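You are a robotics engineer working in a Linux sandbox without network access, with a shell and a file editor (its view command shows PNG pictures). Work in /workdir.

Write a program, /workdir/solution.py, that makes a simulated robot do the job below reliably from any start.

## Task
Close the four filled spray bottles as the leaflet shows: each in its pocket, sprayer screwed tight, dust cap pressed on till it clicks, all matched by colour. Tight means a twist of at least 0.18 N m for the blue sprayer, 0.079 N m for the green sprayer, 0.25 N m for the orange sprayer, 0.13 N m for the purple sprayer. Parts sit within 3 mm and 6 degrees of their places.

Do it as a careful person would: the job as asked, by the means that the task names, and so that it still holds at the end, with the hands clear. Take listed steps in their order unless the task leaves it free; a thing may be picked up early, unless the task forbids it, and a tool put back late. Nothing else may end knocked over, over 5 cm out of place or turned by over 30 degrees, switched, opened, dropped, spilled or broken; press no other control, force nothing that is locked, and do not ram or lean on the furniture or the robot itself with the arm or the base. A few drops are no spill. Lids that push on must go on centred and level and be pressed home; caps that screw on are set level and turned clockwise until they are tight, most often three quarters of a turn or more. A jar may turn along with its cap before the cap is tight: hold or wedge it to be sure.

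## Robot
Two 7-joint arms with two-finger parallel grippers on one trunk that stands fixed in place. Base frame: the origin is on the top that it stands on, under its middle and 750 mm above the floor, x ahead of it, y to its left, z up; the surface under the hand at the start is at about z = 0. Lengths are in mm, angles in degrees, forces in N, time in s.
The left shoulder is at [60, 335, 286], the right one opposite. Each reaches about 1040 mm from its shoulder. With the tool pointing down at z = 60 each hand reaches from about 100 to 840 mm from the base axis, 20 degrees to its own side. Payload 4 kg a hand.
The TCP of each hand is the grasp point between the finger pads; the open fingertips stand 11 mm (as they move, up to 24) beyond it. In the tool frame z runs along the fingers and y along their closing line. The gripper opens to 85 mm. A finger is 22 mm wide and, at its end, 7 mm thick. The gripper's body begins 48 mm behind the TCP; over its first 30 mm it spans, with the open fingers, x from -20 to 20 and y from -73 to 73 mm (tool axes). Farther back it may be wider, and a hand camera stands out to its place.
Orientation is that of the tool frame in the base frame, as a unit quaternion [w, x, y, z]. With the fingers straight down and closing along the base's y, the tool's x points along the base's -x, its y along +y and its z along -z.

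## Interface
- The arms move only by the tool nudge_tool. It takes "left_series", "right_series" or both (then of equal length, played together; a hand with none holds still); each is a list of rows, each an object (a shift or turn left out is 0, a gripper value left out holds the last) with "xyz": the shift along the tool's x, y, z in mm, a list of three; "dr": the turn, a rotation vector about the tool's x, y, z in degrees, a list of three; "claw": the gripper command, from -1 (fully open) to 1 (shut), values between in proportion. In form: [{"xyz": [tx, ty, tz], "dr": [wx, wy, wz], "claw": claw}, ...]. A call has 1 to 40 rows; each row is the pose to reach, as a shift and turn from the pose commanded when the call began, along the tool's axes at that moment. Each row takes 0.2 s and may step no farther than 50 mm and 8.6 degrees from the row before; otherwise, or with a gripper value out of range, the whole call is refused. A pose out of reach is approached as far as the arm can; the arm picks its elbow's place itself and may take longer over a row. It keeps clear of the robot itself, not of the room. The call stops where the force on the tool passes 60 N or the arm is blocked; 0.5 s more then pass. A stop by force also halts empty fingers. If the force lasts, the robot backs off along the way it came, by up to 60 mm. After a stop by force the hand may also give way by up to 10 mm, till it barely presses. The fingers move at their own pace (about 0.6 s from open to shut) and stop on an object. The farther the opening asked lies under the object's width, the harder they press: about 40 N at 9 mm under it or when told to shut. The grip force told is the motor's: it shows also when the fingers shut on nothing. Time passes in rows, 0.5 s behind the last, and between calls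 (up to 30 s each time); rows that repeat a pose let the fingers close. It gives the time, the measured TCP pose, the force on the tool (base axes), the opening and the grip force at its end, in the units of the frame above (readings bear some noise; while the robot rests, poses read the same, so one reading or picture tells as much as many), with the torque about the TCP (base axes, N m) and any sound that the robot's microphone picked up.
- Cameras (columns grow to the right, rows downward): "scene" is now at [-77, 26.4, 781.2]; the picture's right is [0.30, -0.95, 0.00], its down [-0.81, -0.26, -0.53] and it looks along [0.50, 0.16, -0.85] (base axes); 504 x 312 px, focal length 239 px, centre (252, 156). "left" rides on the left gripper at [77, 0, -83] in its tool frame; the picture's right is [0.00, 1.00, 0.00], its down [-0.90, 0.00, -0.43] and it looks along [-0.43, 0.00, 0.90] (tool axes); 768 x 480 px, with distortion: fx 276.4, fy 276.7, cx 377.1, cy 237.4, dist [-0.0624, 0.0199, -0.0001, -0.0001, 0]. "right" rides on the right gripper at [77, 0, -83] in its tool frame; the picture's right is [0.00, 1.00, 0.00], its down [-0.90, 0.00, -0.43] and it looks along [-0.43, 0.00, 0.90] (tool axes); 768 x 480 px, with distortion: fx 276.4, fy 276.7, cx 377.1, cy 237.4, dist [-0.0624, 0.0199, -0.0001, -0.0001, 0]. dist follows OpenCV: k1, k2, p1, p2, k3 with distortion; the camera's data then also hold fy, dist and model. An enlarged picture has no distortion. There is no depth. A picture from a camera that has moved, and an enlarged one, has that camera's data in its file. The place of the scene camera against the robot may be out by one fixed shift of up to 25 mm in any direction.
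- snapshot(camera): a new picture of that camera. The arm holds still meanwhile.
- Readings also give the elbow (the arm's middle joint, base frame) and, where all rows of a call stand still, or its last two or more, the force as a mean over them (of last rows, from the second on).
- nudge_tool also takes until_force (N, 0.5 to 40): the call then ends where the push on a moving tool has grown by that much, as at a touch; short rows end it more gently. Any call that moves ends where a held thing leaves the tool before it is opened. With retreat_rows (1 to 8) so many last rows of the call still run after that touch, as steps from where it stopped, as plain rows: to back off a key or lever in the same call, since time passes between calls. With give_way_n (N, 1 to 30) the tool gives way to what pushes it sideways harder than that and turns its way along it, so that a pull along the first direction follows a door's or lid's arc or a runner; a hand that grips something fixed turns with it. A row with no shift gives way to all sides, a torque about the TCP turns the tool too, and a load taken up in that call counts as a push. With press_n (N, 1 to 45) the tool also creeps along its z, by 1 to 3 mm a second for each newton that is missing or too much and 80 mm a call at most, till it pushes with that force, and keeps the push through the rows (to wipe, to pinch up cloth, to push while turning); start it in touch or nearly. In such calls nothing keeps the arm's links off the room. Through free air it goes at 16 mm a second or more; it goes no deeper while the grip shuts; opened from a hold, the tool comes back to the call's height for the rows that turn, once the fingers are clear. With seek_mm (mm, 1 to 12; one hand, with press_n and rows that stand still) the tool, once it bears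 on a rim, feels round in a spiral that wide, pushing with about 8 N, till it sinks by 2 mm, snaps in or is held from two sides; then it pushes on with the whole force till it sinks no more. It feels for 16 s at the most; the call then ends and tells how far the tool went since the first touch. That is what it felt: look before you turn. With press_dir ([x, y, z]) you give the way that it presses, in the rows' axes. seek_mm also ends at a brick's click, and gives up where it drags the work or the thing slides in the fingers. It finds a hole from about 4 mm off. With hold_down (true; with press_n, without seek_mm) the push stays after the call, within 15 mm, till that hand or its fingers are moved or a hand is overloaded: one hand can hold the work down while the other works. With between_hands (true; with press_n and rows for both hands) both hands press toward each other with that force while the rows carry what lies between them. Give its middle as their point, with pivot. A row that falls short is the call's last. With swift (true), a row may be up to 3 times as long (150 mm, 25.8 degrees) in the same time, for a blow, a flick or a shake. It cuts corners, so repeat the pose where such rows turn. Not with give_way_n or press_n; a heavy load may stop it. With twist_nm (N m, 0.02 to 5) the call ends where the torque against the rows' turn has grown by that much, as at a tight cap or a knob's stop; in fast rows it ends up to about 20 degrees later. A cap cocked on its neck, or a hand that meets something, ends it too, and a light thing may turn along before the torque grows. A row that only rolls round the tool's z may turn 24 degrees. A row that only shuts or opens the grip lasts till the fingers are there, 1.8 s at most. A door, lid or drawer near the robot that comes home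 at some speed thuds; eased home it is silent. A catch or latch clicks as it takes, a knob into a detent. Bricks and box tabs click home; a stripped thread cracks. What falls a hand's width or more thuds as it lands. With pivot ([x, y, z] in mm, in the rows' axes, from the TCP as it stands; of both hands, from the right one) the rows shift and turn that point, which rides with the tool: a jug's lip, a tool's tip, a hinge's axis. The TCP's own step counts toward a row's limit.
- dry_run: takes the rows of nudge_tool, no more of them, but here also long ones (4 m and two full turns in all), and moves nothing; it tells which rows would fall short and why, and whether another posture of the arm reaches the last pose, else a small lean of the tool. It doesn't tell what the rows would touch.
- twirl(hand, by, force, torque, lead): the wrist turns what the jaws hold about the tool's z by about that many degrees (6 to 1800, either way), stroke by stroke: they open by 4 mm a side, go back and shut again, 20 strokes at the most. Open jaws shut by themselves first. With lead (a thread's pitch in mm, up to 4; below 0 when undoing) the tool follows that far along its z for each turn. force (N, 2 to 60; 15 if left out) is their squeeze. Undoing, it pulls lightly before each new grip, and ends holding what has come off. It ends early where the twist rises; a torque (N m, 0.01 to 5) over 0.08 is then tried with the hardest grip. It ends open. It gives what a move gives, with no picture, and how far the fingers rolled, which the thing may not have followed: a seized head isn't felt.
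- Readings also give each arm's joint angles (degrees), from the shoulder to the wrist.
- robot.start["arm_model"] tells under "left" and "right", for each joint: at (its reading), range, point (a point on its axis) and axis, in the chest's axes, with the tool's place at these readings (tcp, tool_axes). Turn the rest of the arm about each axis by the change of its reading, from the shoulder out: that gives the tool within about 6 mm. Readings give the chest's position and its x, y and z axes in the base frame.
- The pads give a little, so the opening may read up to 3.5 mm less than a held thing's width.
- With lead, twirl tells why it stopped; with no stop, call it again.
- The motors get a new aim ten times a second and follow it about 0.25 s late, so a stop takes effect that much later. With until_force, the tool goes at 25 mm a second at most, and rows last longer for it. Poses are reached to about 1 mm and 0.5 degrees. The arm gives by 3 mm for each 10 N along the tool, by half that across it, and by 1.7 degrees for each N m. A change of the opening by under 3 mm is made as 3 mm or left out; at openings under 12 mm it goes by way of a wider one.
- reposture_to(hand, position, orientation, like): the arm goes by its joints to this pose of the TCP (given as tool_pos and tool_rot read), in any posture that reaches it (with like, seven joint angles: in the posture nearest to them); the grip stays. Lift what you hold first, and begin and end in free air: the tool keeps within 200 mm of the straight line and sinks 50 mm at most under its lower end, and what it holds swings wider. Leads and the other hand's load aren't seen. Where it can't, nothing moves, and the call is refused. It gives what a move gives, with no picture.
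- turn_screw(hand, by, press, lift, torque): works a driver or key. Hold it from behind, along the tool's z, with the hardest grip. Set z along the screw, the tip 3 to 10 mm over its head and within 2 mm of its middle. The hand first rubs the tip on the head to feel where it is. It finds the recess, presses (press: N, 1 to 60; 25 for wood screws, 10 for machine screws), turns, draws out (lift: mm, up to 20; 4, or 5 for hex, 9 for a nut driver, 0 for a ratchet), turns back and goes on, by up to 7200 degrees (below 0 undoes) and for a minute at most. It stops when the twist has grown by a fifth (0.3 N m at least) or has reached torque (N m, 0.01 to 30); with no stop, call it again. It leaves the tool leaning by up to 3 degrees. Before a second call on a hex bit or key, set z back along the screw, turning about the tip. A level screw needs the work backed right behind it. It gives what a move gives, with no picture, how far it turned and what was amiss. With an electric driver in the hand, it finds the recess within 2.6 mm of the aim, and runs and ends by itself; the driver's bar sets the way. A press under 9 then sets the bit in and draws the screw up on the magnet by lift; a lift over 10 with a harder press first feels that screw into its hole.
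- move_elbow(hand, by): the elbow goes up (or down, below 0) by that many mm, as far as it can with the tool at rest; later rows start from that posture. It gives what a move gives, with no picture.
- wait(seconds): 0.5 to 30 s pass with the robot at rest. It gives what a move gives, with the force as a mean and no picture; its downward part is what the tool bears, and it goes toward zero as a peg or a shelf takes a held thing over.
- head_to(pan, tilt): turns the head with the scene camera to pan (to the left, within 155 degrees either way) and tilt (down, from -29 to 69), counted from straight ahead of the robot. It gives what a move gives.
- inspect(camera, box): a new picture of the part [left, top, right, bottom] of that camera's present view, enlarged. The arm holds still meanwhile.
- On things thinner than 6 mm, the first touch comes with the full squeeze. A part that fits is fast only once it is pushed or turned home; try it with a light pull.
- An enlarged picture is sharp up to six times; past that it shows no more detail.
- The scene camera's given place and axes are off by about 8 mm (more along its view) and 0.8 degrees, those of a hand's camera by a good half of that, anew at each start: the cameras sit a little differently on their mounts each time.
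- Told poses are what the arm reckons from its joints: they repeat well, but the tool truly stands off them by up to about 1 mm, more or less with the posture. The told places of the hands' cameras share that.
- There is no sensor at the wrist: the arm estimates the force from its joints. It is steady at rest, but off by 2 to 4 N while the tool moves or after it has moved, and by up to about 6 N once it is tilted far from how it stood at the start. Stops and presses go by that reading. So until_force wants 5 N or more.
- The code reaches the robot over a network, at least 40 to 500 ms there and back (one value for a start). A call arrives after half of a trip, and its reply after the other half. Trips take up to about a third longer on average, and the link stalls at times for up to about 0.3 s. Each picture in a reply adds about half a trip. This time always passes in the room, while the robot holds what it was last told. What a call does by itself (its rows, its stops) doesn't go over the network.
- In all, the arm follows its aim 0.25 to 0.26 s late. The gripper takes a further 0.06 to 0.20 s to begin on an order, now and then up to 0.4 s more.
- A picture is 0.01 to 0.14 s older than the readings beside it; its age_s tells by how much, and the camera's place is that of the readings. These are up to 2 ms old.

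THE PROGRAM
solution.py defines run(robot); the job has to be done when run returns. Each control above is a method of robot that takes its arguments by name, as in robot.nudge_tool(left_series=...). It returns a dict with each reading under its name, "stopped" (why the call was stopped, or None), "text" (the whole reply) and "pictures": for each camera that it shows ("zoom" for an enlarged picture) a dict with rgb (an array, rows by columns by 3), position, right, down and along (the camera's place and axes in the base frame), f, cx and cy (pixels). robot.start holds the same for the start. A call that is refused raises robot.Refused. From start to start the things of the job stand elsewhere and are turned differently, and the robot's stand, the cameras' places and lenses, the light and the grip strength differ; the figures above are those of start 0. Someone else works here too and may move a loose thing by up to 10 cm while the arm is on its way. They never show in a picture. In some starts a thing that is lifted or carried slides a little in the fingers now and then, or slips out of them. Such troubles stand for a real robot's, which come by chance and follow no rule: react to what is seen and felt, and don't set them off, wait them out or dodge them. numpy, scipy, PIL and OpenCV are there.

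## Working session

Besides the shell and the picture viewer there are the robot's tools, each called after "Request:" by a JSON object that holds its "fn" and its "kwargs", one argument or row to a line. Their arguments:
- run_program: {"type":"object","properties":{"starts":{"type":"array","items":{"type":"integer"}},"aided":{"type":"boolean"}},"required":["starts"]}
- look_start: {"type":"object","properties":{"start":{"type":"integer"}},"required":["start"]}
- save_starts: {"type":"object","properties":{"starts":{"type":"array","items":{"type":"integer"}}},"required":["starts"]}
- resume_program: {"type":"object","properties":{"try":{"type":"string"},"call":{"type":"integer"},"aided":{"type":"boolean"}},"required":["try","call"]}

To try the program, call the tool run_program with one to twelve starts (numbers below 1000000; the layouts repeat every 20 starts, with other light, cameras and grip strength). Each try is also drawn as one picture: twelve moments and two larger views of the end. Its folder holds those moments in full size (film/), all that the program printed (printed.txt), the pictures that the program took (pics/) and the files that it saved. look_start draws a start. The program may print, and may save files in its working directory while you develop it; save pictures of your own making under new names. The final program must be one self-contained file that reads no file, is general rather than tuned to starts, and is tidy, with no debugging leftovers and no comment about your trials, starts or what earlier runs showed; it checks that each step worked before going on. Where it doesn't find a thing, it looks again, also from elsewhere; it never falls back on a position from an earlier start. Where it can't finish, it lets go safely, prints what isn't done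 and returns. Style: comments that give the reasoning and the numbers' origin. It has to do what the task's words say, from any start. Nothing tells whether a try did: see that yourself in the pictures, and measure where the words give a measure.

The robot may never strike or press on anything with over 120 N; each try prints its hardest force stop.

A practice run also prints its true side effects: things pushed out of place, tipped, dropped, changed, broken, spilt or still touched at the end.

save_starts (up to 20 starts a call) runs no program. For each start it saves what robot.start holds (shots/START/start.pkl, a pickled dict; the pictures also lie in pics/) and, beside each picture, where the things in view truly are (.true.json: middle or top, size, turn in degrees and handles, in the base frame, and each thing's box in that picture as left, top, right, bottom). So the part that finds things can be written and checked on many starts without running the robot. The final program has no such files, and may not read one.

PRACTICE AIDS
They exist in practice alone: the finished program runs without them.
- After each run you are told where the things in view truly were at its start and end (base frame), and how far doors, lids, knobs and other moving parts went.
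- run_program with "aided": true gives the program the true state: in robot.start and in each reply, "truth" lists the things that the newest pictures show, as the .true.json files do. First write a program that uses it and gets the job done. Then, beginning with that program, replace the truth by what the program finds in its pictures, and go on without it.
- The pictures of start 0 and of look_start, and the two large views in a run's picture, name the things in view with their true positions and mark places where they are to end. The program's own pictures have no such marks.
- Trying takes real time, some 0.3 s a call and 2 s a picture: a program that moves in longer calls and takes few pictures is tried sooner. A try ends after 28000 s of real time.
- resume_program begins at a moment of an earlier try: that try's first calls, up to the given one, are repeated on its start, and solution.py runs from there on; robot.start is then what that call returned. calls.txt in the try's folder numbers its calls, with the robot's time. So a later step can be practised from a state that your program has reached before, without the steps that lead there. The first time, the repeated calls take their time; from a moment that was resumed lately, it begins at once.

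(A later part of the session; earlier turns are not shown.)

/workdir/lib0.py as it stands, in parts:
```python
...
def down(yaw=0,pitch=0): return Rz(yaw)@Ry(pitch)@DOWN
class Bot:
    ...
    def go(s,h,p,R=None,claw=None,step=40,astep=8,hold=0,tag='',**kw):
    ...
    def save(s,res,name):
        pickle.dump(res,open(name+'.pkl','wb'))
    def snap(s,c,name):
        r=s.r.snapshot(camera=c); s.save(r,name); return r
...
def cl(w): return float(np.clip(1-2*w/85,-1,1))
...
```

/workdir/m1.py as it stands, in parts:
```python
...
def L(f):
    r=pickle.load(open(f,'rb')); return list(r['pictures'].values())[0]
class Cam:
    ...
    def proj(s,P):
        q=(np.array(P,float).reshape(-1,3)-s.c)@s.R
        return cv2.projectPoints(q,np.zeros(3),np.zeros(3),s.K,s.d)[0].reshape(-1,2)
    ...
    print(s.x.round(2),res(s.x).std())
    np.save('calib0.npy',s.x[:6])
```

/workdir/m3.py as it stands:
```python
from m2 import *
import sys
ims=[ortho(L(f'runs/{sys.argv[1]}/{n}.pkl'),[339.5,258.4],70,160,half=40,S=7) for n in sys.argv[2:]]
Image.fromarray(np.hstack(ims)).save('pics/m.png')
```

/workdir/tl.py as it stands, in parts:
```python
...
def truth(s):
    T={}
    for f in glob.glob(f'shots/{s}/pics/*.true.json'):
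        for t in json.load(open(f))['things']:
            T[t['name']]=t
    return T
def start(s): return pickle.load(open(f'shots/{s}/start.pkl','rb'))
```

```bash
cd /workdir; cut -c1-130 runs/012_start0/printed.txt | grep -v '^grip\|TXT \[\]\|^up\|^ t' | sed 's/block.*//' | head -48; sed -i 's/55,145,S=7/70,160,half=40,S=7/' m3.py; python3 m3.py 012_start0 c0 c4
```

```text
press 20 t 133.4 pos [340.0, 259.0, 125.7] F [-1.1, 0.0, 19.9] T [0.14, 0.44, 0.21] w 16.7 gf 39.8 stop None
turn t 135.7 pos [340.7, 259.3, 125.6] F [-3.4, 1.9, 22.4] T [-0.15, -0.07, 0.29] w 16.7 gf 40.2 stop None
   YAW bottle (2.0, [340.0, 259.0, 52.0], 0) sprayer (160.0, [340.0, 259.0, 60.0], 0) rel 202.0 
   released 0.12 0.14
press 30 t 143.7 pos [339.6, 257.9, 123.8] F [-3.0, 0.9, 31.6] T [-0.21, 0.44, 0.24] w 21.1 gf 40.2 stop None
turn t 145.7 pos [339.7, 258.1, 123.8] F [-1.8, 0.5, 29.5] T [0.06, 0.21, 0.19] w 21.1 gf 39.5 stop None
   YAW bottle (-28.0, [340.0, 258.0, 52.0], 0) sprayer (130.0, [340.0, 258.0, 60.0], 0) rel 202.0 
   released 0.13 0.19
press 35 t 153.9 pos [340.7, 258.4, 125.5] F [-3.0, 0.3, 32.2] T [-0.06, 0.21, 0.09] w 16.7 gf 39.3 stop None
turn t 155.9 pos [340.9, 259.3, 125.0] F [-2.3, 1.6, 31.8] T [0.14, 0.11, 0.51] w 16.3 gf 39.8 stop None
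   YAW bottle (-55.0, [340.0, 258.0, 52.0], 0) sprayer (102.0, [340.0, 258.0, 60.0], 0) rel 203.0 
   released 0.24 0.32
press 40 t 163.7 pos [341.1, 257.1, 125.7] F [-6.3, -1.7, 37.1] T [-0.16, 0.2, 0.1] w 16.7 gf 39.9 stop None
turn t 165.6 pos [339.5, 257.4, 125.5] F [-6.1, -3.3, 39.6] T [0.09, 0.49, 0.41] w 16.7 gf 39.3 stop None
   YAW bottle (-67.0, [340.0, 259.0, 52.0], 2) sprayer (79.0, [340.0, 259.0, 60.0], 2) rel 214.0 
   released 0.26 0.29
press 45 t 174.0 pos [341.7, 259.0, 125.3] F [-7.0, -0.2, 46.3] T [-0.16, 0.19, 0.1] w 16.7 gf 39.9 stop None
turn t 176.4 pos [341.5, 259.1, 125.1] F [-6.6, 0.2, 44.6] T [-0.11, 0.31, 0.26] w 16.7 gf 40.2 stop None
   YAW bottle (-96.0, [340.0, 258.0, 52.0], 1) sprayer (50.0, [340.0, 258.0, 60.0], 1) rel 214.0 
   released 0.17 0.22
press 45 t 184.7 pos [340.5, 258.7, 124.6] F [-7.5, 1.3, 45.2] T [-0.26, -0.11, -0.01] w 16.3 gf 39.2 stop None
turn t 186.7 pos [340.6, 259.0, 124.6] F [-3.9, -1.4, 47.8] T [0.12, 0.37, 0.28] w 16.3 gf 39.8 stop None
   YAW bottle (-125.0, [340.0, 259.0, 52.0], 1) sprayer (21.0, [340.0, 259.0, 60.0], 0) rel 214.0 
   released 0.19 0.23
press 45 t 194.7 pos [340.8, 258.0, 123.0] F [-7.6, -1.5, 44.4] T [0.28, 0.1, 0.24] w 21.8 gf 39.8 stop None
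turn t 196.6 pos [340.4, 258.1, 122.9] F [-6.1, -0.1, 47.3] T [-0.15, 0.07, 0.45] w 21.8 gf 39.9 stop None
   YAW bottle (-155.0, [340.0, 259.0, 52.0], 1) sprayer (-9.0, [340.0, 259.0, 60.0], 1) rel 214.0 
   released 0.22 0.28
press 52 t 204.9 pos [340.5, 258.0, 125.0] F [-5.1, -2.6, 44.2] T [0.17, 0.4, 0.16] w 16.7 gf 40.0 stop None
more t 206.1 pos [340.8, 258.0, 125.0] F [-5.3, -2.8, 52.1] T [0.18, 0.42, 0.16] w 16.7 gf 39.6 stop None
turn t 208.3 pos [340.6, 258.5, 125.0] F [-5.1, -2.9, 54.6] T [0.22, 0.44, 0.32] w 16.7 gf 40.3 stop None
   YAW bottle (175.0, [340.0, 259.0, 52.0], 1) sprayer (-39.0, [340.0, 259.0, 60.0], 1) rel 214.0 
   released 0.31 0.23
press 52 t 216.6 pos [340.3, 258.4, 124.8] F [-3.7, -1.4, 45.2] T [0.02, 0.27, 0.21] w 16.7 gf 39.9 stop None
more t 217.7 pos [340.8, 258.3, 124.7] F [-4.5, -0.8, 50.6] T [0.06, 0.27, 0.23] w 16.7 gf 40.4 stop None
turn t 219.6 pos [340.5, 258.6, 124.7] F [-5.9, -2.0, 51.7] T [-0.09, 0.34, 0.44] w 16.7 gf 39.8 stop None
   YAW bottle (146.0, [340.0, 259.0, 52.0], 1) sprayer (-68.0, [340.0, 259.0, 60.0], 1) rel 214.0 
   released 0.29 0.29
press 52 t 227.7 pos [340.4, 258.2, 123.0] F [-4.0, -1.9, 44.6] T [-0.16, 0.14, 0.18] w 21.8 gf 39.5 stop None
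more t 228.8 pos [340.7, 258.2, 123.0] F [-5.3, -2.1, 50.8] T [-0.15, 0.2, 0.2] w 21.8 gf 39.6 stop None
turn t 230.8 pos [340.3, 258.4, 122.9] F [-6.0, -4.5, 52.1] T [0.4, 0.31, 0.32] w 21.8 gf 40.0 stop None
   YAW bottle (116.0, [340.0, 259.0, 52.0], 1) sprayer (-98.0, [340.0, 259.0, 60.0], 1) rel 214.0 
   released 0.21 0.12
elev 8.0 u [ 0.7  -0.71] dist 249.0
elev 8.0 u [ 0.7  -0.71] dist 249.0
```

View /workdir/pics/m.png

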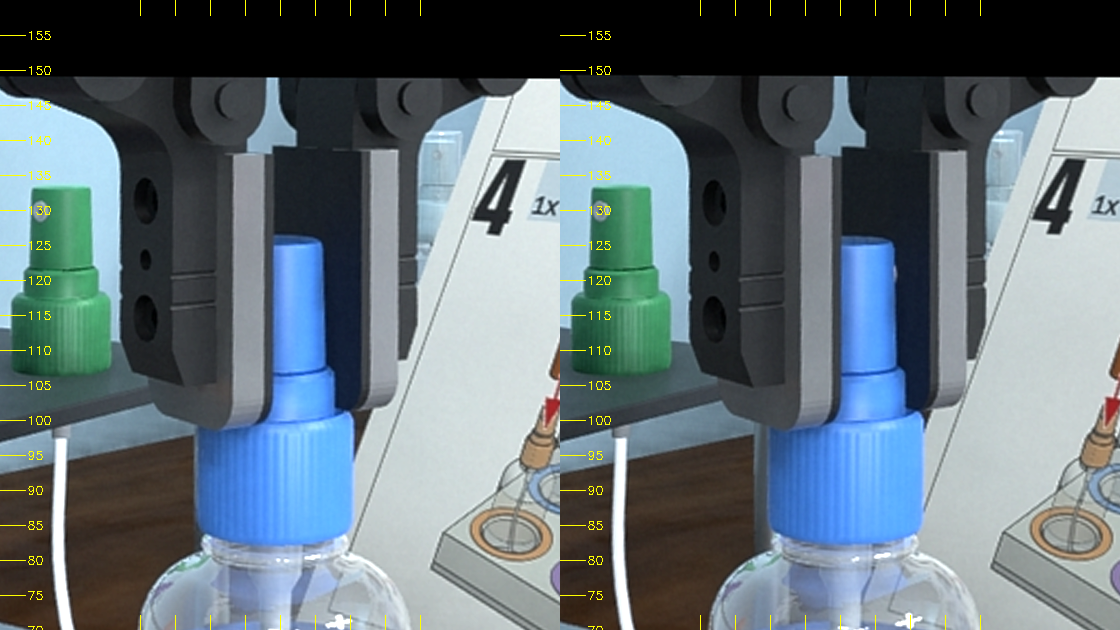

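```bash
cd /workdir; cat lib0.py > solution.py; cat >> solution.py <<'E'
def run(robot):
    b=Bot(robot); h='left'
    b.go('right',[250,-60,330],down(-30),hold=1)
    b.go('right',[300,-30,330],down(-90,65+25),hold=1)
    b.go(h,[330,400,250],down(-90),hold=2,claw=cl(32))
    b.snap('right','a'); print(b.last['left_tool_pos'])
    b.go(h,[330,400,250],down(-180),hold=2)
    b.snap('right','b')
    b.go(h,[330,400,250],down(-90),hold=2,claw=cl(56))
    b.snap('right','c')
    b.go('right',[300,-30,480],down(-90,65+25),hold=1)
    b.go('right',[300,30,420],down(-90,125),hold=1)
    b.go(h,[330,400,250],down(-180),hold=2)
    b.snap('right','d')
    b.go(h,[330,400,250],down(-90),hold=2,claw=cl(32))
    b.snap('right','e')
E
```

```text
(no output)
```

Request:
{"fn": "run_program", "kwargs": {
  "starts": [0]
}}

```text
start 0: the program ran to its end; ended at 30 s after 14 calls; force stops 0; side effects: none; picture: runs/013_start0/film.png
truly, at the start (base frame, mm): fresh cleaner bottle middle [300.0, 75.0, 48.0], turned 4.0 degrees; mint cleaner bottle middle [397.0, 81.0, 48.0], turned 44.0 degrees; orange cleaner bottle middle [303.0, 15.0, 48.0], turned 84.0 degrees; lavender cleaner bottle middle [401.0, 21.0, 48.0], turned 124.0 degrees; blue sprayer middle [308.0, 376.0, 57.0], turned -80.0 degrees; blue dust cap middle [250.0, 416.0, 96.0], turned 10.0 degrees; green sprayer middle [406.0, 393.0, 57.0], turned -80.0 degrees; green dust cap middle [299.0, 425.0, 96.0], turned 10.0 degrees; orange sprayer middle [259.0, 367.0, 57.0], turned -80.0 degrees; orange dust cap middle [348.0, 434.0, 96.0], turned 10.0 degrees; purple sprayer middle [357.0, 384.0, 57.0], turned -80.0 degrees; purple dust cap middle [397.0, 442.0, 96.0], turned 10.0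 degrees; filled bottle tray middle [350.0, 48.0, 6.0], turned -86.0 degrees; green sprayer button middle [406.0, 393.0, 114.0], slid to -0.0 (shut 0.0, open 6.0); purple sprayer button middle [357.0, 384.0, 114.0], slid to -0.0 (shut 0.0, open 6.0); blue sprayer button middle [308.0, 376.0, 114.0], slid to -0.0 (shut 0.0, open 6.0)
truly, at the end (base frame, mm): fresh cleaner bottle middle [300.0, 75.0, 48.0], turned 4.0 degrees; mint cleaner bottle middle [397.0, 81.0, 48.0], turned 44.0 degrees; orange cleaner bottle middle [303.0, 15.0, 48.0], turned 84.0 degrees; lavender cleaner bottle middle [401.0, 21.0, 48.0], turned 124.0 degrees; blue sprayer middle [308.0, 376.0, 57.0], turned -80.0 degrees; blue dust cap middle [250.0, 416.0, 96.0], turned 10.0 degrees; green sprayer middle [406.0, 393.0, 57.0], turned -80.0 degrees; green dust cap middle [299.0, 425.0, 96.0], turned 10.0 degrees; orange sprayer middle [259.0, 367.0, 57.0], turned -80.0 degrees; orange dust cap middle [348.0, 434.0, 96.0], turned 10.0 degrees; purple sprayer middle [357.0, 384.0, 57.0], turned -80.0 degrees; purple dust cap middle [397.0, 442.0, 96.0], turned 10.0 degrees; purple sprayer button middle [357.0, 384.0, 114.0], slid to -0.0 (shut 0.0, open 6.0); blue sprayer button middle [308.0, 376.0, 114.0], slid to -0.0 (shut 0.0, open 6.0); green sprayer button middle [406.0, 393.0, 114.0], slid to -0.0 (shut 0.0, open 6.0); orange sprayer button middle [259.0, 367.0, 114.0], slid to -0.0 (shut 0.0, open 6.0)
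truly, parts that move: green sprayer button slides from 0 (shut) to 6 (open) mm: -0 at the start, -0 to -0 on the way, -0 at the end; purple sprayer button slides from 0 (shut) to 6 (open) mm: -0 at the start, -0 to -0 on the way, -0 at the end; blue sprayer button slides from 0 (shut) to 6 (open) mm: -0 at the start, -0 to -0 on the way, -0 at the end; orange sprayer button slides from 0 (shut) to 6 (open) mm: -0 at the start, -0 to -0 on the way, -0 at the end
 t 1.9 pos [250.1, -60.4, 330.1] F [0.9, -2.1, 1.6] T [0.26, 0.31, -0.02] w 85.3 gf 0.1 stop None
 t 6.2 pos [300.0, -29.5, 332.5] F [-0.6, -1.7, 0.7] T [-0.01, 0.15, -0.49] w 85.3 gf 0.1 stop None
 t 9.8 pos [330.1, 399.9, 250.2] F [0.7, 1.5, 0.1] T [-0.13, 0.2, 0.2] w 31.6 gf 0.0 stop None
[330.1, 399.9, 250.2]
 t 13.7 pos [330.4, 399.8, 249.7] F [0.4, 1.9, -0.8] T [-0.12, -0.02, 0.32] w 31.6 gf 0.1 stop None
 t 17.6 pos [329.9, 400.4, 250.4] F [-0.6, 0.5, 1.0] T [0.09, -0.12, 0.05] w 56.8 gf 0.0 stop None
 t 19.9 pos [299.5, -32.1, 478.0] F [-1.6, -2.0, 0.9] T [-0.06, 0.02, -0.68] w 85.3 gf 0.2 stop None
 t 21.6 pos [300.0, 7.6, 442.2] F [-1.7, -1.1, 3.3] T [-0.29, -0.03, -0.68] w 85.3 gf 0.0 stop None
 t 25.1 pos [329.9, 400.0, 249.9] F [0.7, 1.7, 0.8] T [-0.17, 0.19, 0.11] w 56.8 gf 0.1 stop None
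 t 29.1 pos [329.7, 399.7, 249.5] F [-1.0, 1.2, -0.7] T [0.04, -0.23, 0.15] w 31.6 gf 0.1 stop None
```

```bash
cd /workdir; cat > m4.py <<'E'
from m1 import *
x=np.load('calib0.npy')
ims=[]
for n in 'abcde':
    c=Cam(L(f'runs/013_start0/{n}.pkl'),x);S=1.5
    Z,U=np.meshgrid(np.arange(620,200,-1/S),np.arange(-130,130,1/S),indexing='ij')
    uv=c.proj(np.c_[330+U.ravel(),np.full(U.size,400),Z.ravel()]).reshape(Z.shape+(2,)).astype(np.float32)
    im=np.clip(cv2.remap(c.rgb,uv[...,0],uv[...,1],cv2.INTER_CUBIC)*1.6,0,255).astype(np.uint8)
    for z in range(-40,361,20):
        y=int((620-250-z)*S); cv2.line(im,(0,y),(400,y),(255,255,0),1) if z%100==0 else cv2.line(im,(0,y),(8,y),(255,255,0),1); cv2.putText(im,str(z),(10,y+4),0,.35,(255,0,0))
    for k in range(-120,121,20):
        for y in range(0,im.shape[0],6): im[y,int((k+130)*S)]=(255,255,0)
    ims.append(im); print(c.c)
Image.fromarray(np.hstack(ims)).save('pics/m.png')
E
python3 m4.py
```

```text
[ 297.89366099 -111.21571543  412.60089201]
[ 297.89366099 -111.21571543  412.60089201]
[ 297.89378871 -111.21567583  412.60097318]
[298.2038769  -98.59662542 484.02595509]
[298.2038769  -98.59662542 484.02595509]
```

View /workdir/pics/m.png

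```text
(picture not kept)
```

```bash
cd /workdir; ls; ls runs; cat lib0.py | wc -l
```

```text
all_truth.txt
calib0.npy
lay.json
lay.py
lib0.py
m1.py
m2.py
m3.py
m4.py
mont.py
pics
runs
shots
solution.py
start0
tl.py
002_start3
003_start0
004_start0
005_start0
006_start0
007_start0
008_start0
009_start0
010_start0
011_start0
012_start0
013_start0
45
```

```bash
cd /workdir; ls; cat lib0.py; cat tl.py; cat m1.py | head -150
```

```text
all_truth.txt
calib0.npy
lay.json
lay.py
lib0.py
m1.py
m2.py
m3.py
m4.py
mont.py
pics
runs
shots
solution.py
start0
tl.py
import numpy as np, cv2, pickle
from scipy.spatial.transform import Rotation as Rot

def quat_R(q): return Rot.from_quat([q[1],q[2],q[3],q[0]]).as_matrix()
DOWN=np.diag([-1.,1.,-1.])
def Rz(a): return Rot.from_euler('z',a,degrees=True).as_matrix()
def Ry(a): return Rot.from_euler('y',a,degrees=True).as_matrix()
def Rx(a): return Rot.from_euler('x',a,degrees=True).as_matrix()
def down(yaw=0,pitch=0): return Rz(yaw)@Ry(pitch)@DOWN
class Bot:
    def __init__(s,robot):
        s.r=robot; s.last=robot.start; s.n=0
    def pose(s,h): return np.array(s.last[h+'_tool_pos'],float),quat_R(s.last[h+'_tool_rot'])
    def note(s,res,h,tag=''):
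        s.last=res
        print(tag,'t',res['time'],'pos',res[h+'_tool_pos'],'F',res[h+'_force'],'T',res[h+'_wrist_torque'],'w',res[h+'_grip_width'],'gf',res[h+'_gripper_force'],'stop',res['stopped'])
        return res
    def go(s,h,p,R=None,claw=None,step=40,astep=8,hold=0,tag='',**kw):
        p0,R0=s.pose(h)
        if R is None: R=R0
        d=R0.T@(np.array(p,float)-p0); w=Rot.from_matrix(R0.T@R).as_rotvec(degrees=True)
        n=int(max(1,np.ceil(np.linalg.norm(d)/step),np.ceil(np.linalg.norm(w)/astep)))
        rows=[{'xyz':(d*k/n).tolist(),'dr':(w*k/n).tolist()} for k in list(range(1,n+1))+[n]*hold]
        if claw is not None:
            for r in rows: r['claw']=claw
        return s.note(s.r.nudge_tool(**{h+'_series':rows},**kw),h,tag)
    def save(s,res,name):
        pickle.dump(res,open(name+'.pkl','wb'))
    def snap(s,c,name):
        r=s.r.snapshot(camera=c); s.save(r,name); return r
    def zoom(s,c,box,name):
        r=s.r.inspect(camera=c,box=[int(b) for b in box]); s.save(r,name); return r
def cl(w): return float(np.clip(1-2*w/85,-1,1))
def grip(b,h,w,tag='grip'):
    return b.note(b.r.nudge_tool(**{h+'_series':[{'claw':cl(w)}]}),h,tag)
def tr(res,*keys):
    for t in res.get('truth',[]):
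        if any(k in t['name'] for k in keys): print('   TRUE',{k:v for k,v in t.items() if k not in('box','size','handles','axis','moves','shut_open')})
def say(r):
    print('   TXT',[l for l in r['text'].split('\n') if not l.startswith(('left_','right_','chest','head','time','left joints','right joints'))])
def yaws(res,bottle,col):
    T={t['name']:t for t in res.get('truth',[])}
    f=lambda n:(T[n].get('yaw'),T[n]['centre'],T[n].get('tilt')) if n in T else None
    a,c=f(bottle+' cleaner bottle'),f(col+' sprayer')
    print('   YAW bottle',a,'sprayer',c,'rel',None if not(a and c) else (a[0]-c[0])%360,'block',f('capping block'))
import pickle, json, glob, numpy as np
def truth(s):
    T={}
    for f in glob.glob(f'shots/{s}/pics/*.true.json'):
        for t in json.load(open(f))['things']:
            T[t['name']]=t
    return T
def start(s): return pickle.load(open(f'shots/{s}/start.pkl','rb'))
import pickle,numpy as np,cv2
from scipy.optimize import least_squares
from lib0 import *
from PIL import Image
def L(f):
    r=pickle.load(open(f,'rb')); return list(r['pictures'].values())[0]
class Cam:
    def __init__(s,p,x=np.zeros(6)):
        s.rgb=p['rgb']; R=np.array([p['right'],p['down'],p['along']]).T
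        u,_,vt=np.linalg.svd(R);R=u@vt
        s.c=np.array(p['position'])+R@x[:3]; s.R=R@Rot.from_rotvec(x[3:],degrees=True).as_matrix()
        s.K=np.array([[p['f'],0,p['cx']],[0,p.get('fy',p['f']),p['cy']],[0,0,1.]]); s.d=np.array(p.get('dist',np.zeros(5)),float)
    def rays(s,uv):
        n=cv2.undistortPointsIter(np.array(uv,float).reshape(-1,1,2),s.K,s.d,None,None,(3,30,1e-9)).reshape(-1,2)
        return np.c_[n,np.ones(len(n))]@s.R.T
    def plane(s,uv,z):
        r=s.rays(uv); return s.c+r*((z-s.c[2])/r[:,2])[:,None]
    def proj(s,P):
        q=(np.array(P,float).reshape(-1,3)-s.c)@s.R
        return cv2.projectPoints(q,np.zeros(3),np.zeros(3),s.K,s.d)[0].reshape(-1,2)
HUE={'blue':(100,114),'green':(62,85),'orange':(8,17),'purple':(124,140)}
def ringpts(p):
    hsv=cv2.cvtColor(p['rgb'],cv2.COLOR_RGB2HSV); out={}
    for c,(a,b) in HUE.items():
        m=((hsv[...,0]>=a)&(hsv[...,0]<=b)&(hsv[...,1]>85)&(hsv[...,2]>85)).astype(np.uint8)
        cs,h=cv2.findContours(m,cv2.RETR_CCOMP,cv2.CHAIN_APPROX_NONE)
        for k,cn in enumerate(cs):
            if h[0][k][3]<0 and h[0][k][2]>=0 and len(cn)>60:
                P=Cam(p).plane(cn[:,0],30); ce=P.mean(0); r=np.linalg.norm(P-ce,axis=1)
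                if 27<r.mean()<35 and r.std()<2.5 and ce[0]<380:
                    inn=max([cs[j] for j in range(len(cs)) if h[0][j][3]==k],key=len)
                    out[c]=(cn[:,0].astype(float),inn[:,0].astype(float))
    return out
if __name__=='__main__':
    fs=['runs/003_start0/%s.pkl'%n for n in 'cdegh']+['runs/004_start0/%s.pkl'%n for n in 'eg']
    obs=[(L(f),ringpts(L(f))) for f in fs]
    for f,(p,o) in zip(fs,obs): print(f,list(o),p['f'],p['cx'],p['cy'])
    cols=list(HUE)
    def res(x):
        out=[]
        for p,o in obs:
            c=Cam(p,x[:6])
            for k,(a,b) in o.items():
                ce=x[9+2*cols.index(k):][:2]
                for pts,r in ((a,x[7]),(b,x[8])):
                    out.append(np.linalg.norm(c.plane(pts[::3],x[6])[:,:2]-ce,axis=1)-r)
        return np.concatenate(out)
    s=least_squares(res,np.r_[np.zeros(6),30,31,23,337,255,337,185,267,255,267,185],loss='soft_l1',f_scale=.5)
    print(s.x.round(2),res(s.x).std())
    np.save('calib0.npy',s.x[:6])
```

View /workdir/start0/pics/000_scene.png

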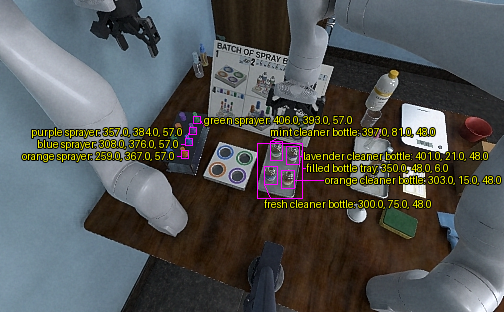

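```bash
cd /workdir; cat lay.py; python3 -c "
from tl import *
import json
T=truth(0)
for k,v in T.items(): print(v)
for s in range(20):
    T=truth(s); st=start(s)
    print(s,'L',st['left_tool_pos'],st['left_tool_rot'],'R',st['right_tool_pos'],st['right_tool_rot'],st['head pan, tilt'], st['chest position'])
"; cat solution.py | tail -60
```

```text
from m1 import *
from tl import *
import json
lay={}
for s in range(20):
    d=start(s);T=truth(s)
    p=d['pictures']['scene']; c=Cam(p)
    im=cv2.resize(p['rgb'],None,fx=3,fy=3,interpolation=cv2.INTER_CUBIC)
    # top view at z=30
    X,Y=np.meshgrid(np.arange(100,480,1.),np.arange(50,400,1.),indexing='ij')
    uv=c.proj(np.c_[X.ravel(),Y.ravel(),np.full(X.size,30)]).reshape(X.shape+(2,)).astype(np.float32)
    top=cv2.remap(p['rgb'],uv[...,0],uv[...,1],cv2.INTER_LINEAR).astype(np.float32)
    g=top/ (top.sum(2,keepdims=True)+30)
    sc={'blue':g[...,2]-g[...,0],'green':g[...,1]-np.maximum(g[...,0],g[...,2]),'orange':(g[...,0]-g[...,2])*(top.max(2)>110),'purple':np.minimum(g[...,0],g[...,2])-g[...,1]}
    k=np.zeros((81,81),np.float32); yy,xx=np.mgrid[-40:41,-40:41]; r=np.hypot(xx,yy)
    k[(r>23)&(r<31)]=1;k/=k.sum(); k2=(((r>33)&(r<37))|(r<20)).astype(np.float32);k-=k2/k2.sum()
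    ce={}
    for n,v in sc.items():
        f=cv2.filter2D(v,-1,k); i,j=np.unravel_index(f.argmax(),f.shape); ce[n]=np.array([X[i,j],Y[i,j]])
    m=np.mean(list(ce.values()),0); dx=ce['blue']+ce['green']-ce['orange']-ce['purple']
    S={n:np.array(T[n+' sprayer']['centre'][:2]) for n in HUE if n+' sprayer' in T}
    idx={'orange':0,'blue':1,'purple':2,'green':3}
    n0=list(S)[0]; yaw=T[n0+' sprayer']['yaw']+90; u=np.array([np.cos(np.radians(yaw)),np.sin(np.radians(yaw))]); v=np.array([-u[1],u[0]])
    rack=np.mean([S[n]-(idx[n]-1.5)*50*u+25*v for n in S],0)
    B=[T[n+' cleaner bottle']['centre'][:2] for n in ('fresh','mint','orange','lavender')]
    lay[s]=dict(block=m.tolist(),byaw=float(np.degrees(np.arctan2(dx[1],dx[0]))),rack=rack.tolist(),ryaw=yaw,bottles=B)
    P=np.array(list(ce.values())); RP=np.array([rack+(i-1.5)*50*u+j*25*v for i in range(4) for j in (-1,1)])
    dl=lambda P:np.linalg.norm(P-[60,335],axis=1); dr=lambda P:np.linalg.norm(P-[60,-335],axis=1)
    print(s,'block',m.round(),round(lay[s]['byaw']),'rack',rack.round(),yaw,'tray',np.mean(B,0).round(),'| pockets L',dl(P).min().round(),dl(P).max().round(),'R',dr(P).max().round(),'| rack L',dl(RP).min().round(),'R',dr(RP).min().round(),dr(RP).max().round())
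json.dump(lay,open('lay.json','w'))
{'name': 'fresh cleaner bottle', 'centre': [300.0, 75.0, 48.0], 'size': [39.0, 39.0, 88.0], 'yaw': 4.0, 'tilt': 0, 'foot_top_z': [4.0, 93.0], 'box': [17, 86, 110, 120]}
{'name': 'mint cleaner bottle', 'centre': [397.0, 81.0, 48.0], 'size': [39.0, 39.0, 88.0], 'yaw': 44.0, 'tilt': 0, 'foot_top_z': [4.0, 93.0], 'box': [67, 158, 137, 192]}
{'name': 'orange cleaner bottle', 'centre': [303.0, 15.0, 48.0], 'size': [39.0, 39.0, 88.0], 'yaw': 84.0, 'tilt': 0, 'foot_top_z': [4.0, 93.0], 'box': [-23, 87, 68, 124]}
{'name': 'lavender cleaner bottle', 'centre': [401.0, 21.0, 48.0], 'size': [39.0, 39.0, 88.0], 'yaw': 124.0, 'tilt': 0, 'foot_top_z': [4.0, 93.0], 'box': [23, 161, 93, 195]}
{'name': 'blue sprayer', 'centre': [308.0, 376.0, 57.0], 'size': [22.0, 22.0, 95.0], 'yaw': -80.0, 'tilt': 0, 'foot_top_z': [10.0, 105.0], 'box': [268, 97, 288, 118]}
{'name': 'blue dust cap', 'centre': [250.0, 416.0, 96.0], 'size': [20.0, 20.0, 28.0], 'yaw': 10.0, 'tilt': 0, 'foot_top_z': [82.0, 110.0], 'box': [292, 37, 315, 63]}
{'name': 'green sprayer', 'centre': [406.0, 393.0, 57.0], 'size': [22.0, 22.0, 95.0], 'yaw': -80.0, 'tilt': 0, 'foot_top_z': [10.0, 105.0], 'box': [290, 178, 310, 197]}
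{'name': 'green dust cap', 'centre': [299.0, 425.0, 96.0], 'size': [20.0, 20.0, 28.0], 'yaw': 10.0, 'tilt': 0, 'foot_top_z': [82.0, 110.0], 'box': [305, 89, 327, 108]}
{'name': 'orange sprayer', 'centre': [259.0, 367.0, 57.0], 'size': [22.0, 22.0, 95.0], 'yaw': -80.0, 'tilt': 0, 'foot_top_z': [10.0, 105.0], 'box': [252, 48, 276, 73]}
{'name': 'orange dust cap', 'centre': [348.0, 434.0, 96.0], 'size': [20.0, 20.0, 28.0], 'yaw': 10.0, 'tilt': 0, 'foot_top_z': [82.0, 110.0], 'box': [317, 134, 335, 152]}
{'name': 'purple sprayer', 'centre': [357.0, 384.0, 57.0], 'size': [22.0, 22.0, 95.0], 'yaw': -80.0, 'tilt': 0, 'foot_top_z': [10.0, 105.0], 'box': [279, 140, 299, 159]}
{'name': 'purple dust cap', 'centre': [397.0, 442.0, 96.0], 'size': [20.0, 20.0, 28.0], 'yaw': 10.0, 'tilt': 0, 'foot_top_z': [82.0, 110.0], 'box': [327, 172, 345, 192]}
{'name': 'filled bottle tray', 'centre': [350.0, 48.0, 6.0], 'size': [130.0, 200.0, 12.0], 'yaw': -86.0, 'tilt': 0, 'foot_top_z': [0.0, 12.0], 'box': [9, 61, 159, 204]}
{'name': 'green sprayer button', 'centre': [406.0, 393.0, 114.0], 'handles': [[406.0, 393.0, 123.0]], 'moves': 'slides', 'axis': [0.0, 0.0, -1.0], 'now': -0.0, 'shut_open': [0.0, 6.0], 'box': [288, 185, 303, 199]}
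{'name': 'purple sprayer button', 'centre': [357.0, 384.0, 114.0], 'handles': [[357.0, 384.0, 123.0]], 'moves': 'slides', 'axis': [0.0, 0.0, -1.0], 'now': -0.0, 'shut_open': [0.0, 6.0], 'box': [275, 145, 291, 159]}
{'name': 'blue sprayer button', 'centre': [308.0, 376.0, 114.0], 'handles': [[308.0, 376.0, 123.0]], 'moves': 'slides', 'axis': [0.0, 0.0, -1.0], 'now': -0.0, 'shut_open': [0.0, 6.0], 'box': [261, 100, 279, 115]}
0 L [385.6, 494.1, 370.0] [0.0, -0.001, 1.0, 0.0] R [373.0, 51.6, 268.5] [0.0, 0.0, 1.0, 0.0] [17.7, 58.3] [-0.1, -0.1, 285.8]
1 L [499.6, 565.6, 273.6] [0.001, 0.0, 1.0, 0.001] R [371.8, 56.1, 344.1] [-0.001, 0.0, 1.0, 0.001] [43.3, 59.3] [-0.1, 0.1, 285.8]
2 L [358.8, 514.8, 348.1] [0.001, 0.001, 1.0, 0.0] R [371.2, 63.6, 266.1] [0.001, 0.001, 1.0, 0.0] [22.3, 56.9] [0.1, -0.1, 285.8]
3 L [447.8, 490.1, 291.2] [0.0, 0.0, 1.0, -0.002] R [374.0, 38.2, 240.0] [0.0, 0.0, 1.0, 0.0] [44.7, 55.9] [-0.1, 0.1, 285.8]
4 L [358.9, 482.7, 363.0] [0.0, 0.0, 1.0, 0.0] R [375.3, 27.7, 301.0] [0.0, 0.0, 1.0, 0.0] [24.6, 57.8] [0.0, 0.0, 285.8]
5 L [426.9, 460.4, 344.0] [-0.001, -0.002, 1.0, 0.002] R [372.1, 56.4, 240.1] [0.0, 0.0, 1.0, 0.001] [24.8, 57.6] [-0.1, 0.1, 285.7]
6 L [415.0, 470.1, 328.5] [0.001, 0.001, 1.0, 0.0] R [373.5, 45.5, 272.7] [0.0, 0.0, 1.0, 0.0] [25.4, 58.4] [0.1, -0.2, 285.8]
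7 L [364.9, 535.0, 353.1] [0.0, 0.001, 1.0, 0.0] R [371.9, 56.6, 316.6] [0.0, 0.0, 1.0, 0.0] [17.2, 58.9] [-0.2, -0.2, 285.6]
8 L [389.5, 491.9, 301.0] [0.001, 0.0, 1.0, 0.0] R [371.8, 59.0, 326.8] [0.0, 0.0, 1.0, 0.0] [45.7, 55.9] [0.2, -0.2, 285.8]
9 L [468.5, 587.8, 262.3] [-0.001, 0.0, 1.0, 0.0] R [374.8, 26.4, 284.2] [0.001, 0.0, 1.0, 0.001] [18.0, 53.1] [-0.2, -0.0, 285.7]
10 L [372.0, 504.8, 369.7] [-0.001, 0.0, 1.0, 0.0] R [376.6, 2.3, 261.2] [0.0, 0.001, 1.0, 0.002] [39.5, 58.5] [-0.2, 0.1, 285.8]
11 L [372.8, 505.3, 370.4] [0.002, -0.002, 1.0, 0.0] R [374.8, 32.6, 270.1] [0.0, 0.0, 1.0, 0.0] [37.9, 66.9] [0.1, 0.1, 285.9]
12 L [408.5, 499.8, 307.2] [-0.001, 0.001, 1.0, -0.001] R [375.6, 12.1, 369.3] [0.0, 0.0, 1.0, 0.0] [18.9, 57.1] [0.1, -0.2, 285.9]
13 L [430.2, 480.0, 274.3] [0.0, 0.001, 1.0, 0.0] R [375.9, 15.8, 333.9] [0.0, 0.0, 1.0, 0.0] [31.7, 53.1] [-0.1, -0.1, 285.8]
14 L [347.1, 521.3, 369.9] [0.0, 0.0, 1.0, -0.001] R [375.3, 12.2, 312.2] [0.001, -0.002, 1.0, 0.0] [40.2, 63.4] [-0.1, -0.1, 285.9]
15 L [363.5, 510.9, 360.8] [-0.001, -0.001, 1.0, -0.001] R [374.4, 35.3, 342.1] [0.0, 0.0, 1.0, 0.0] [21.7, 57.8] [0.1, 0.1, 285.9]
16 L [410.1, 444.9, 322.7] [0.001, 0.0, 1.0, 0.001] R [371.1, 62.1, 240.1] [0.001, 0.0, 1.0, 0.0] [24.8, 61.0] [-0.0, -0.1, 285.8]
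17 L [432.2, 454.3, 366.6] [0.0, 0.0, 1.0, 0.0] R [375.4, 26.6, 293.0] [0.001, 0.0, 1.0, 0.0] [15.5, 55.8] [-0.1, -0.1, 285.9]
18 L [393.0, 488.4, 368.4] [0.0, 0.0, 1.0, 0.0] R [376.0, 23.0, 332.8] [0.001, 0.001, 1.0, 0.001] [30.8, 66.5] [0.0, -0.0, 285.8]
19 L [301.2, 452.9, 306.3] [0.0, 0.0, 1.0, 0.0] R [376.0, 15.8, 296.3] [0.0, -0.001, 1.0, 0.0] [22.2, 60.6] [-0.1, 0.1, 285.6]
from scipy.spatial.transform import Rotation as Rot

def quat_R(q): return Rot.from_quat([q[1],q[2],q[3],q[0]]).as_matrix()
DOWN=np.diag([-1.,1.,-1.])
def Rz(a): return Rot.from_euler('z',a,degrees=True).as_matrix()
def Ry(a): return Rot.from_euler('y',a,degrees=True).as_matrix()
def Rx(a): return Rot.from_euler('x',a,degrees=True).as_matrix()
def down(yaw=0,pitch=0): return Rz(yaw)@Ry(pitch)@DOWN
class Bot:
    def __init__(s,robot):
        s.r=robot; s.last=robot.start; s.n=0
    def pose(s,h): return np.array(s.last[h+'_tool_pos'],float),quat_R(s.last[h+'_tool_rot'])
    def note(s,res,h,tag=''):
        s.last=res
        print(tag,'t',res['time'],'pos',res[h+'_tool_pos'],'F',res[h+'_force'],'T',res[h+'_wrist_torque'],'w',res[h+'_grip_width'],'gf',res[h+'_gripper_force'],'stop',res['stopped'])
        return res
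    def go(s,h,p,R=None,claw=None,step=40,astep=8,hold=0,tag='',**kw):
        p0,R0=s.pose(h)
        if R is None: R=R0
        d=R0.T@(np.array(p,float)-p0); w=Rot.from_matrix(R0.T@R).as_rotvec(degrees=True)
        n=int(max(1,np.ceil(np.linalg.norm(d)/step),np.ceil(np.linalg.norm(w)/astep)))
        rows=[{'xyz':(d*k/n).tolist(),'dr':(w*k/n).tolist()} for k in list(range(1,n+1))+[n]*hold]
        if claw is not None:
            for r in rows: r['claw']=claw
        return s.note(s.r.nudge_tool(**{h+'_series':rows},**kw),h,tag)
    def save(s,res,name):
        pickle.dump(res,open(name+'.pkl','wb'))
    def snap(s,c,name):
        r=s.r.snapshot(camera=c); s.save(r,name); return r
    def zoom(s,c,box,name):
        r=s.r.inspect(camera=c,box=[int(b) for b in box]); s.save(r,name); return r
def cl(w): return float(np.clip(1-2*w/85,-1,1))
def grip(b,h,w,tag='grip'):
    return b.note(b.r.nudge_tool(**{h+'_series':[{'claw':cl(w)}]}),h,tag)
def tr(res,*keys):
    for t in res.get('truth',[]):
        if any(k in t['name'] for k in keys): print('   TRUE',{k:v for k,v in t.items() if k not in('box','size','handles','axis','moves','shut_open')})
def say(r):
    print('   TXT',[l for l in r['text'].split('\n') if not l.startswith(('left_','right_','chest','head','time','left joints','right joints'))])
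def yaws(res,bottle,col):
    T={t['name']:t for t in res.get('truth',[])}
    f=lambda n:(T[n].get('yaw'),T[n]['centre'],T[n].get('tilt')) if n in T else None
    a,c=f(bottle+' cleaner bottle'),f(col+' sprayer')
    print('   YAW bottle',a,'sprayer',c,'rel',None if not(a and c) else (a[0]-c[0])%360,'block',f('capping block'))
def run(robot):
    b=Bot(robot); h='left'
    b.go('right',[250,-60,330],down(-30),hold=1)
    b.go('right',[300,-30,330],down(-90,65+25),hold=1)
    b.go(h,[330,400,250],down(-90),hold=2,claw=cl(32))
    b.snap('right','a'); print(b.last['left_tool_pos'])
    b.go(h,[330,400,250],down(-180),hold=2)
    b.snap('right','b')
    b.go(h,[330,400,250],down(-90),hold=2,claw=cl(56))
    b.snap('right','c')
    b.go('right',[300,-30,480],down(-90,65+25),hold=1)
    b.go('right',[300,30,420],down(-90,125),hold=1)
    b.go(h,[330,400,250],down(-180),hold=2)
    b.snap('right','d')
    b.go(h,[330,400,250],down(-90),hold=2,claw=cl(32))
    b.snap('right','e')
```

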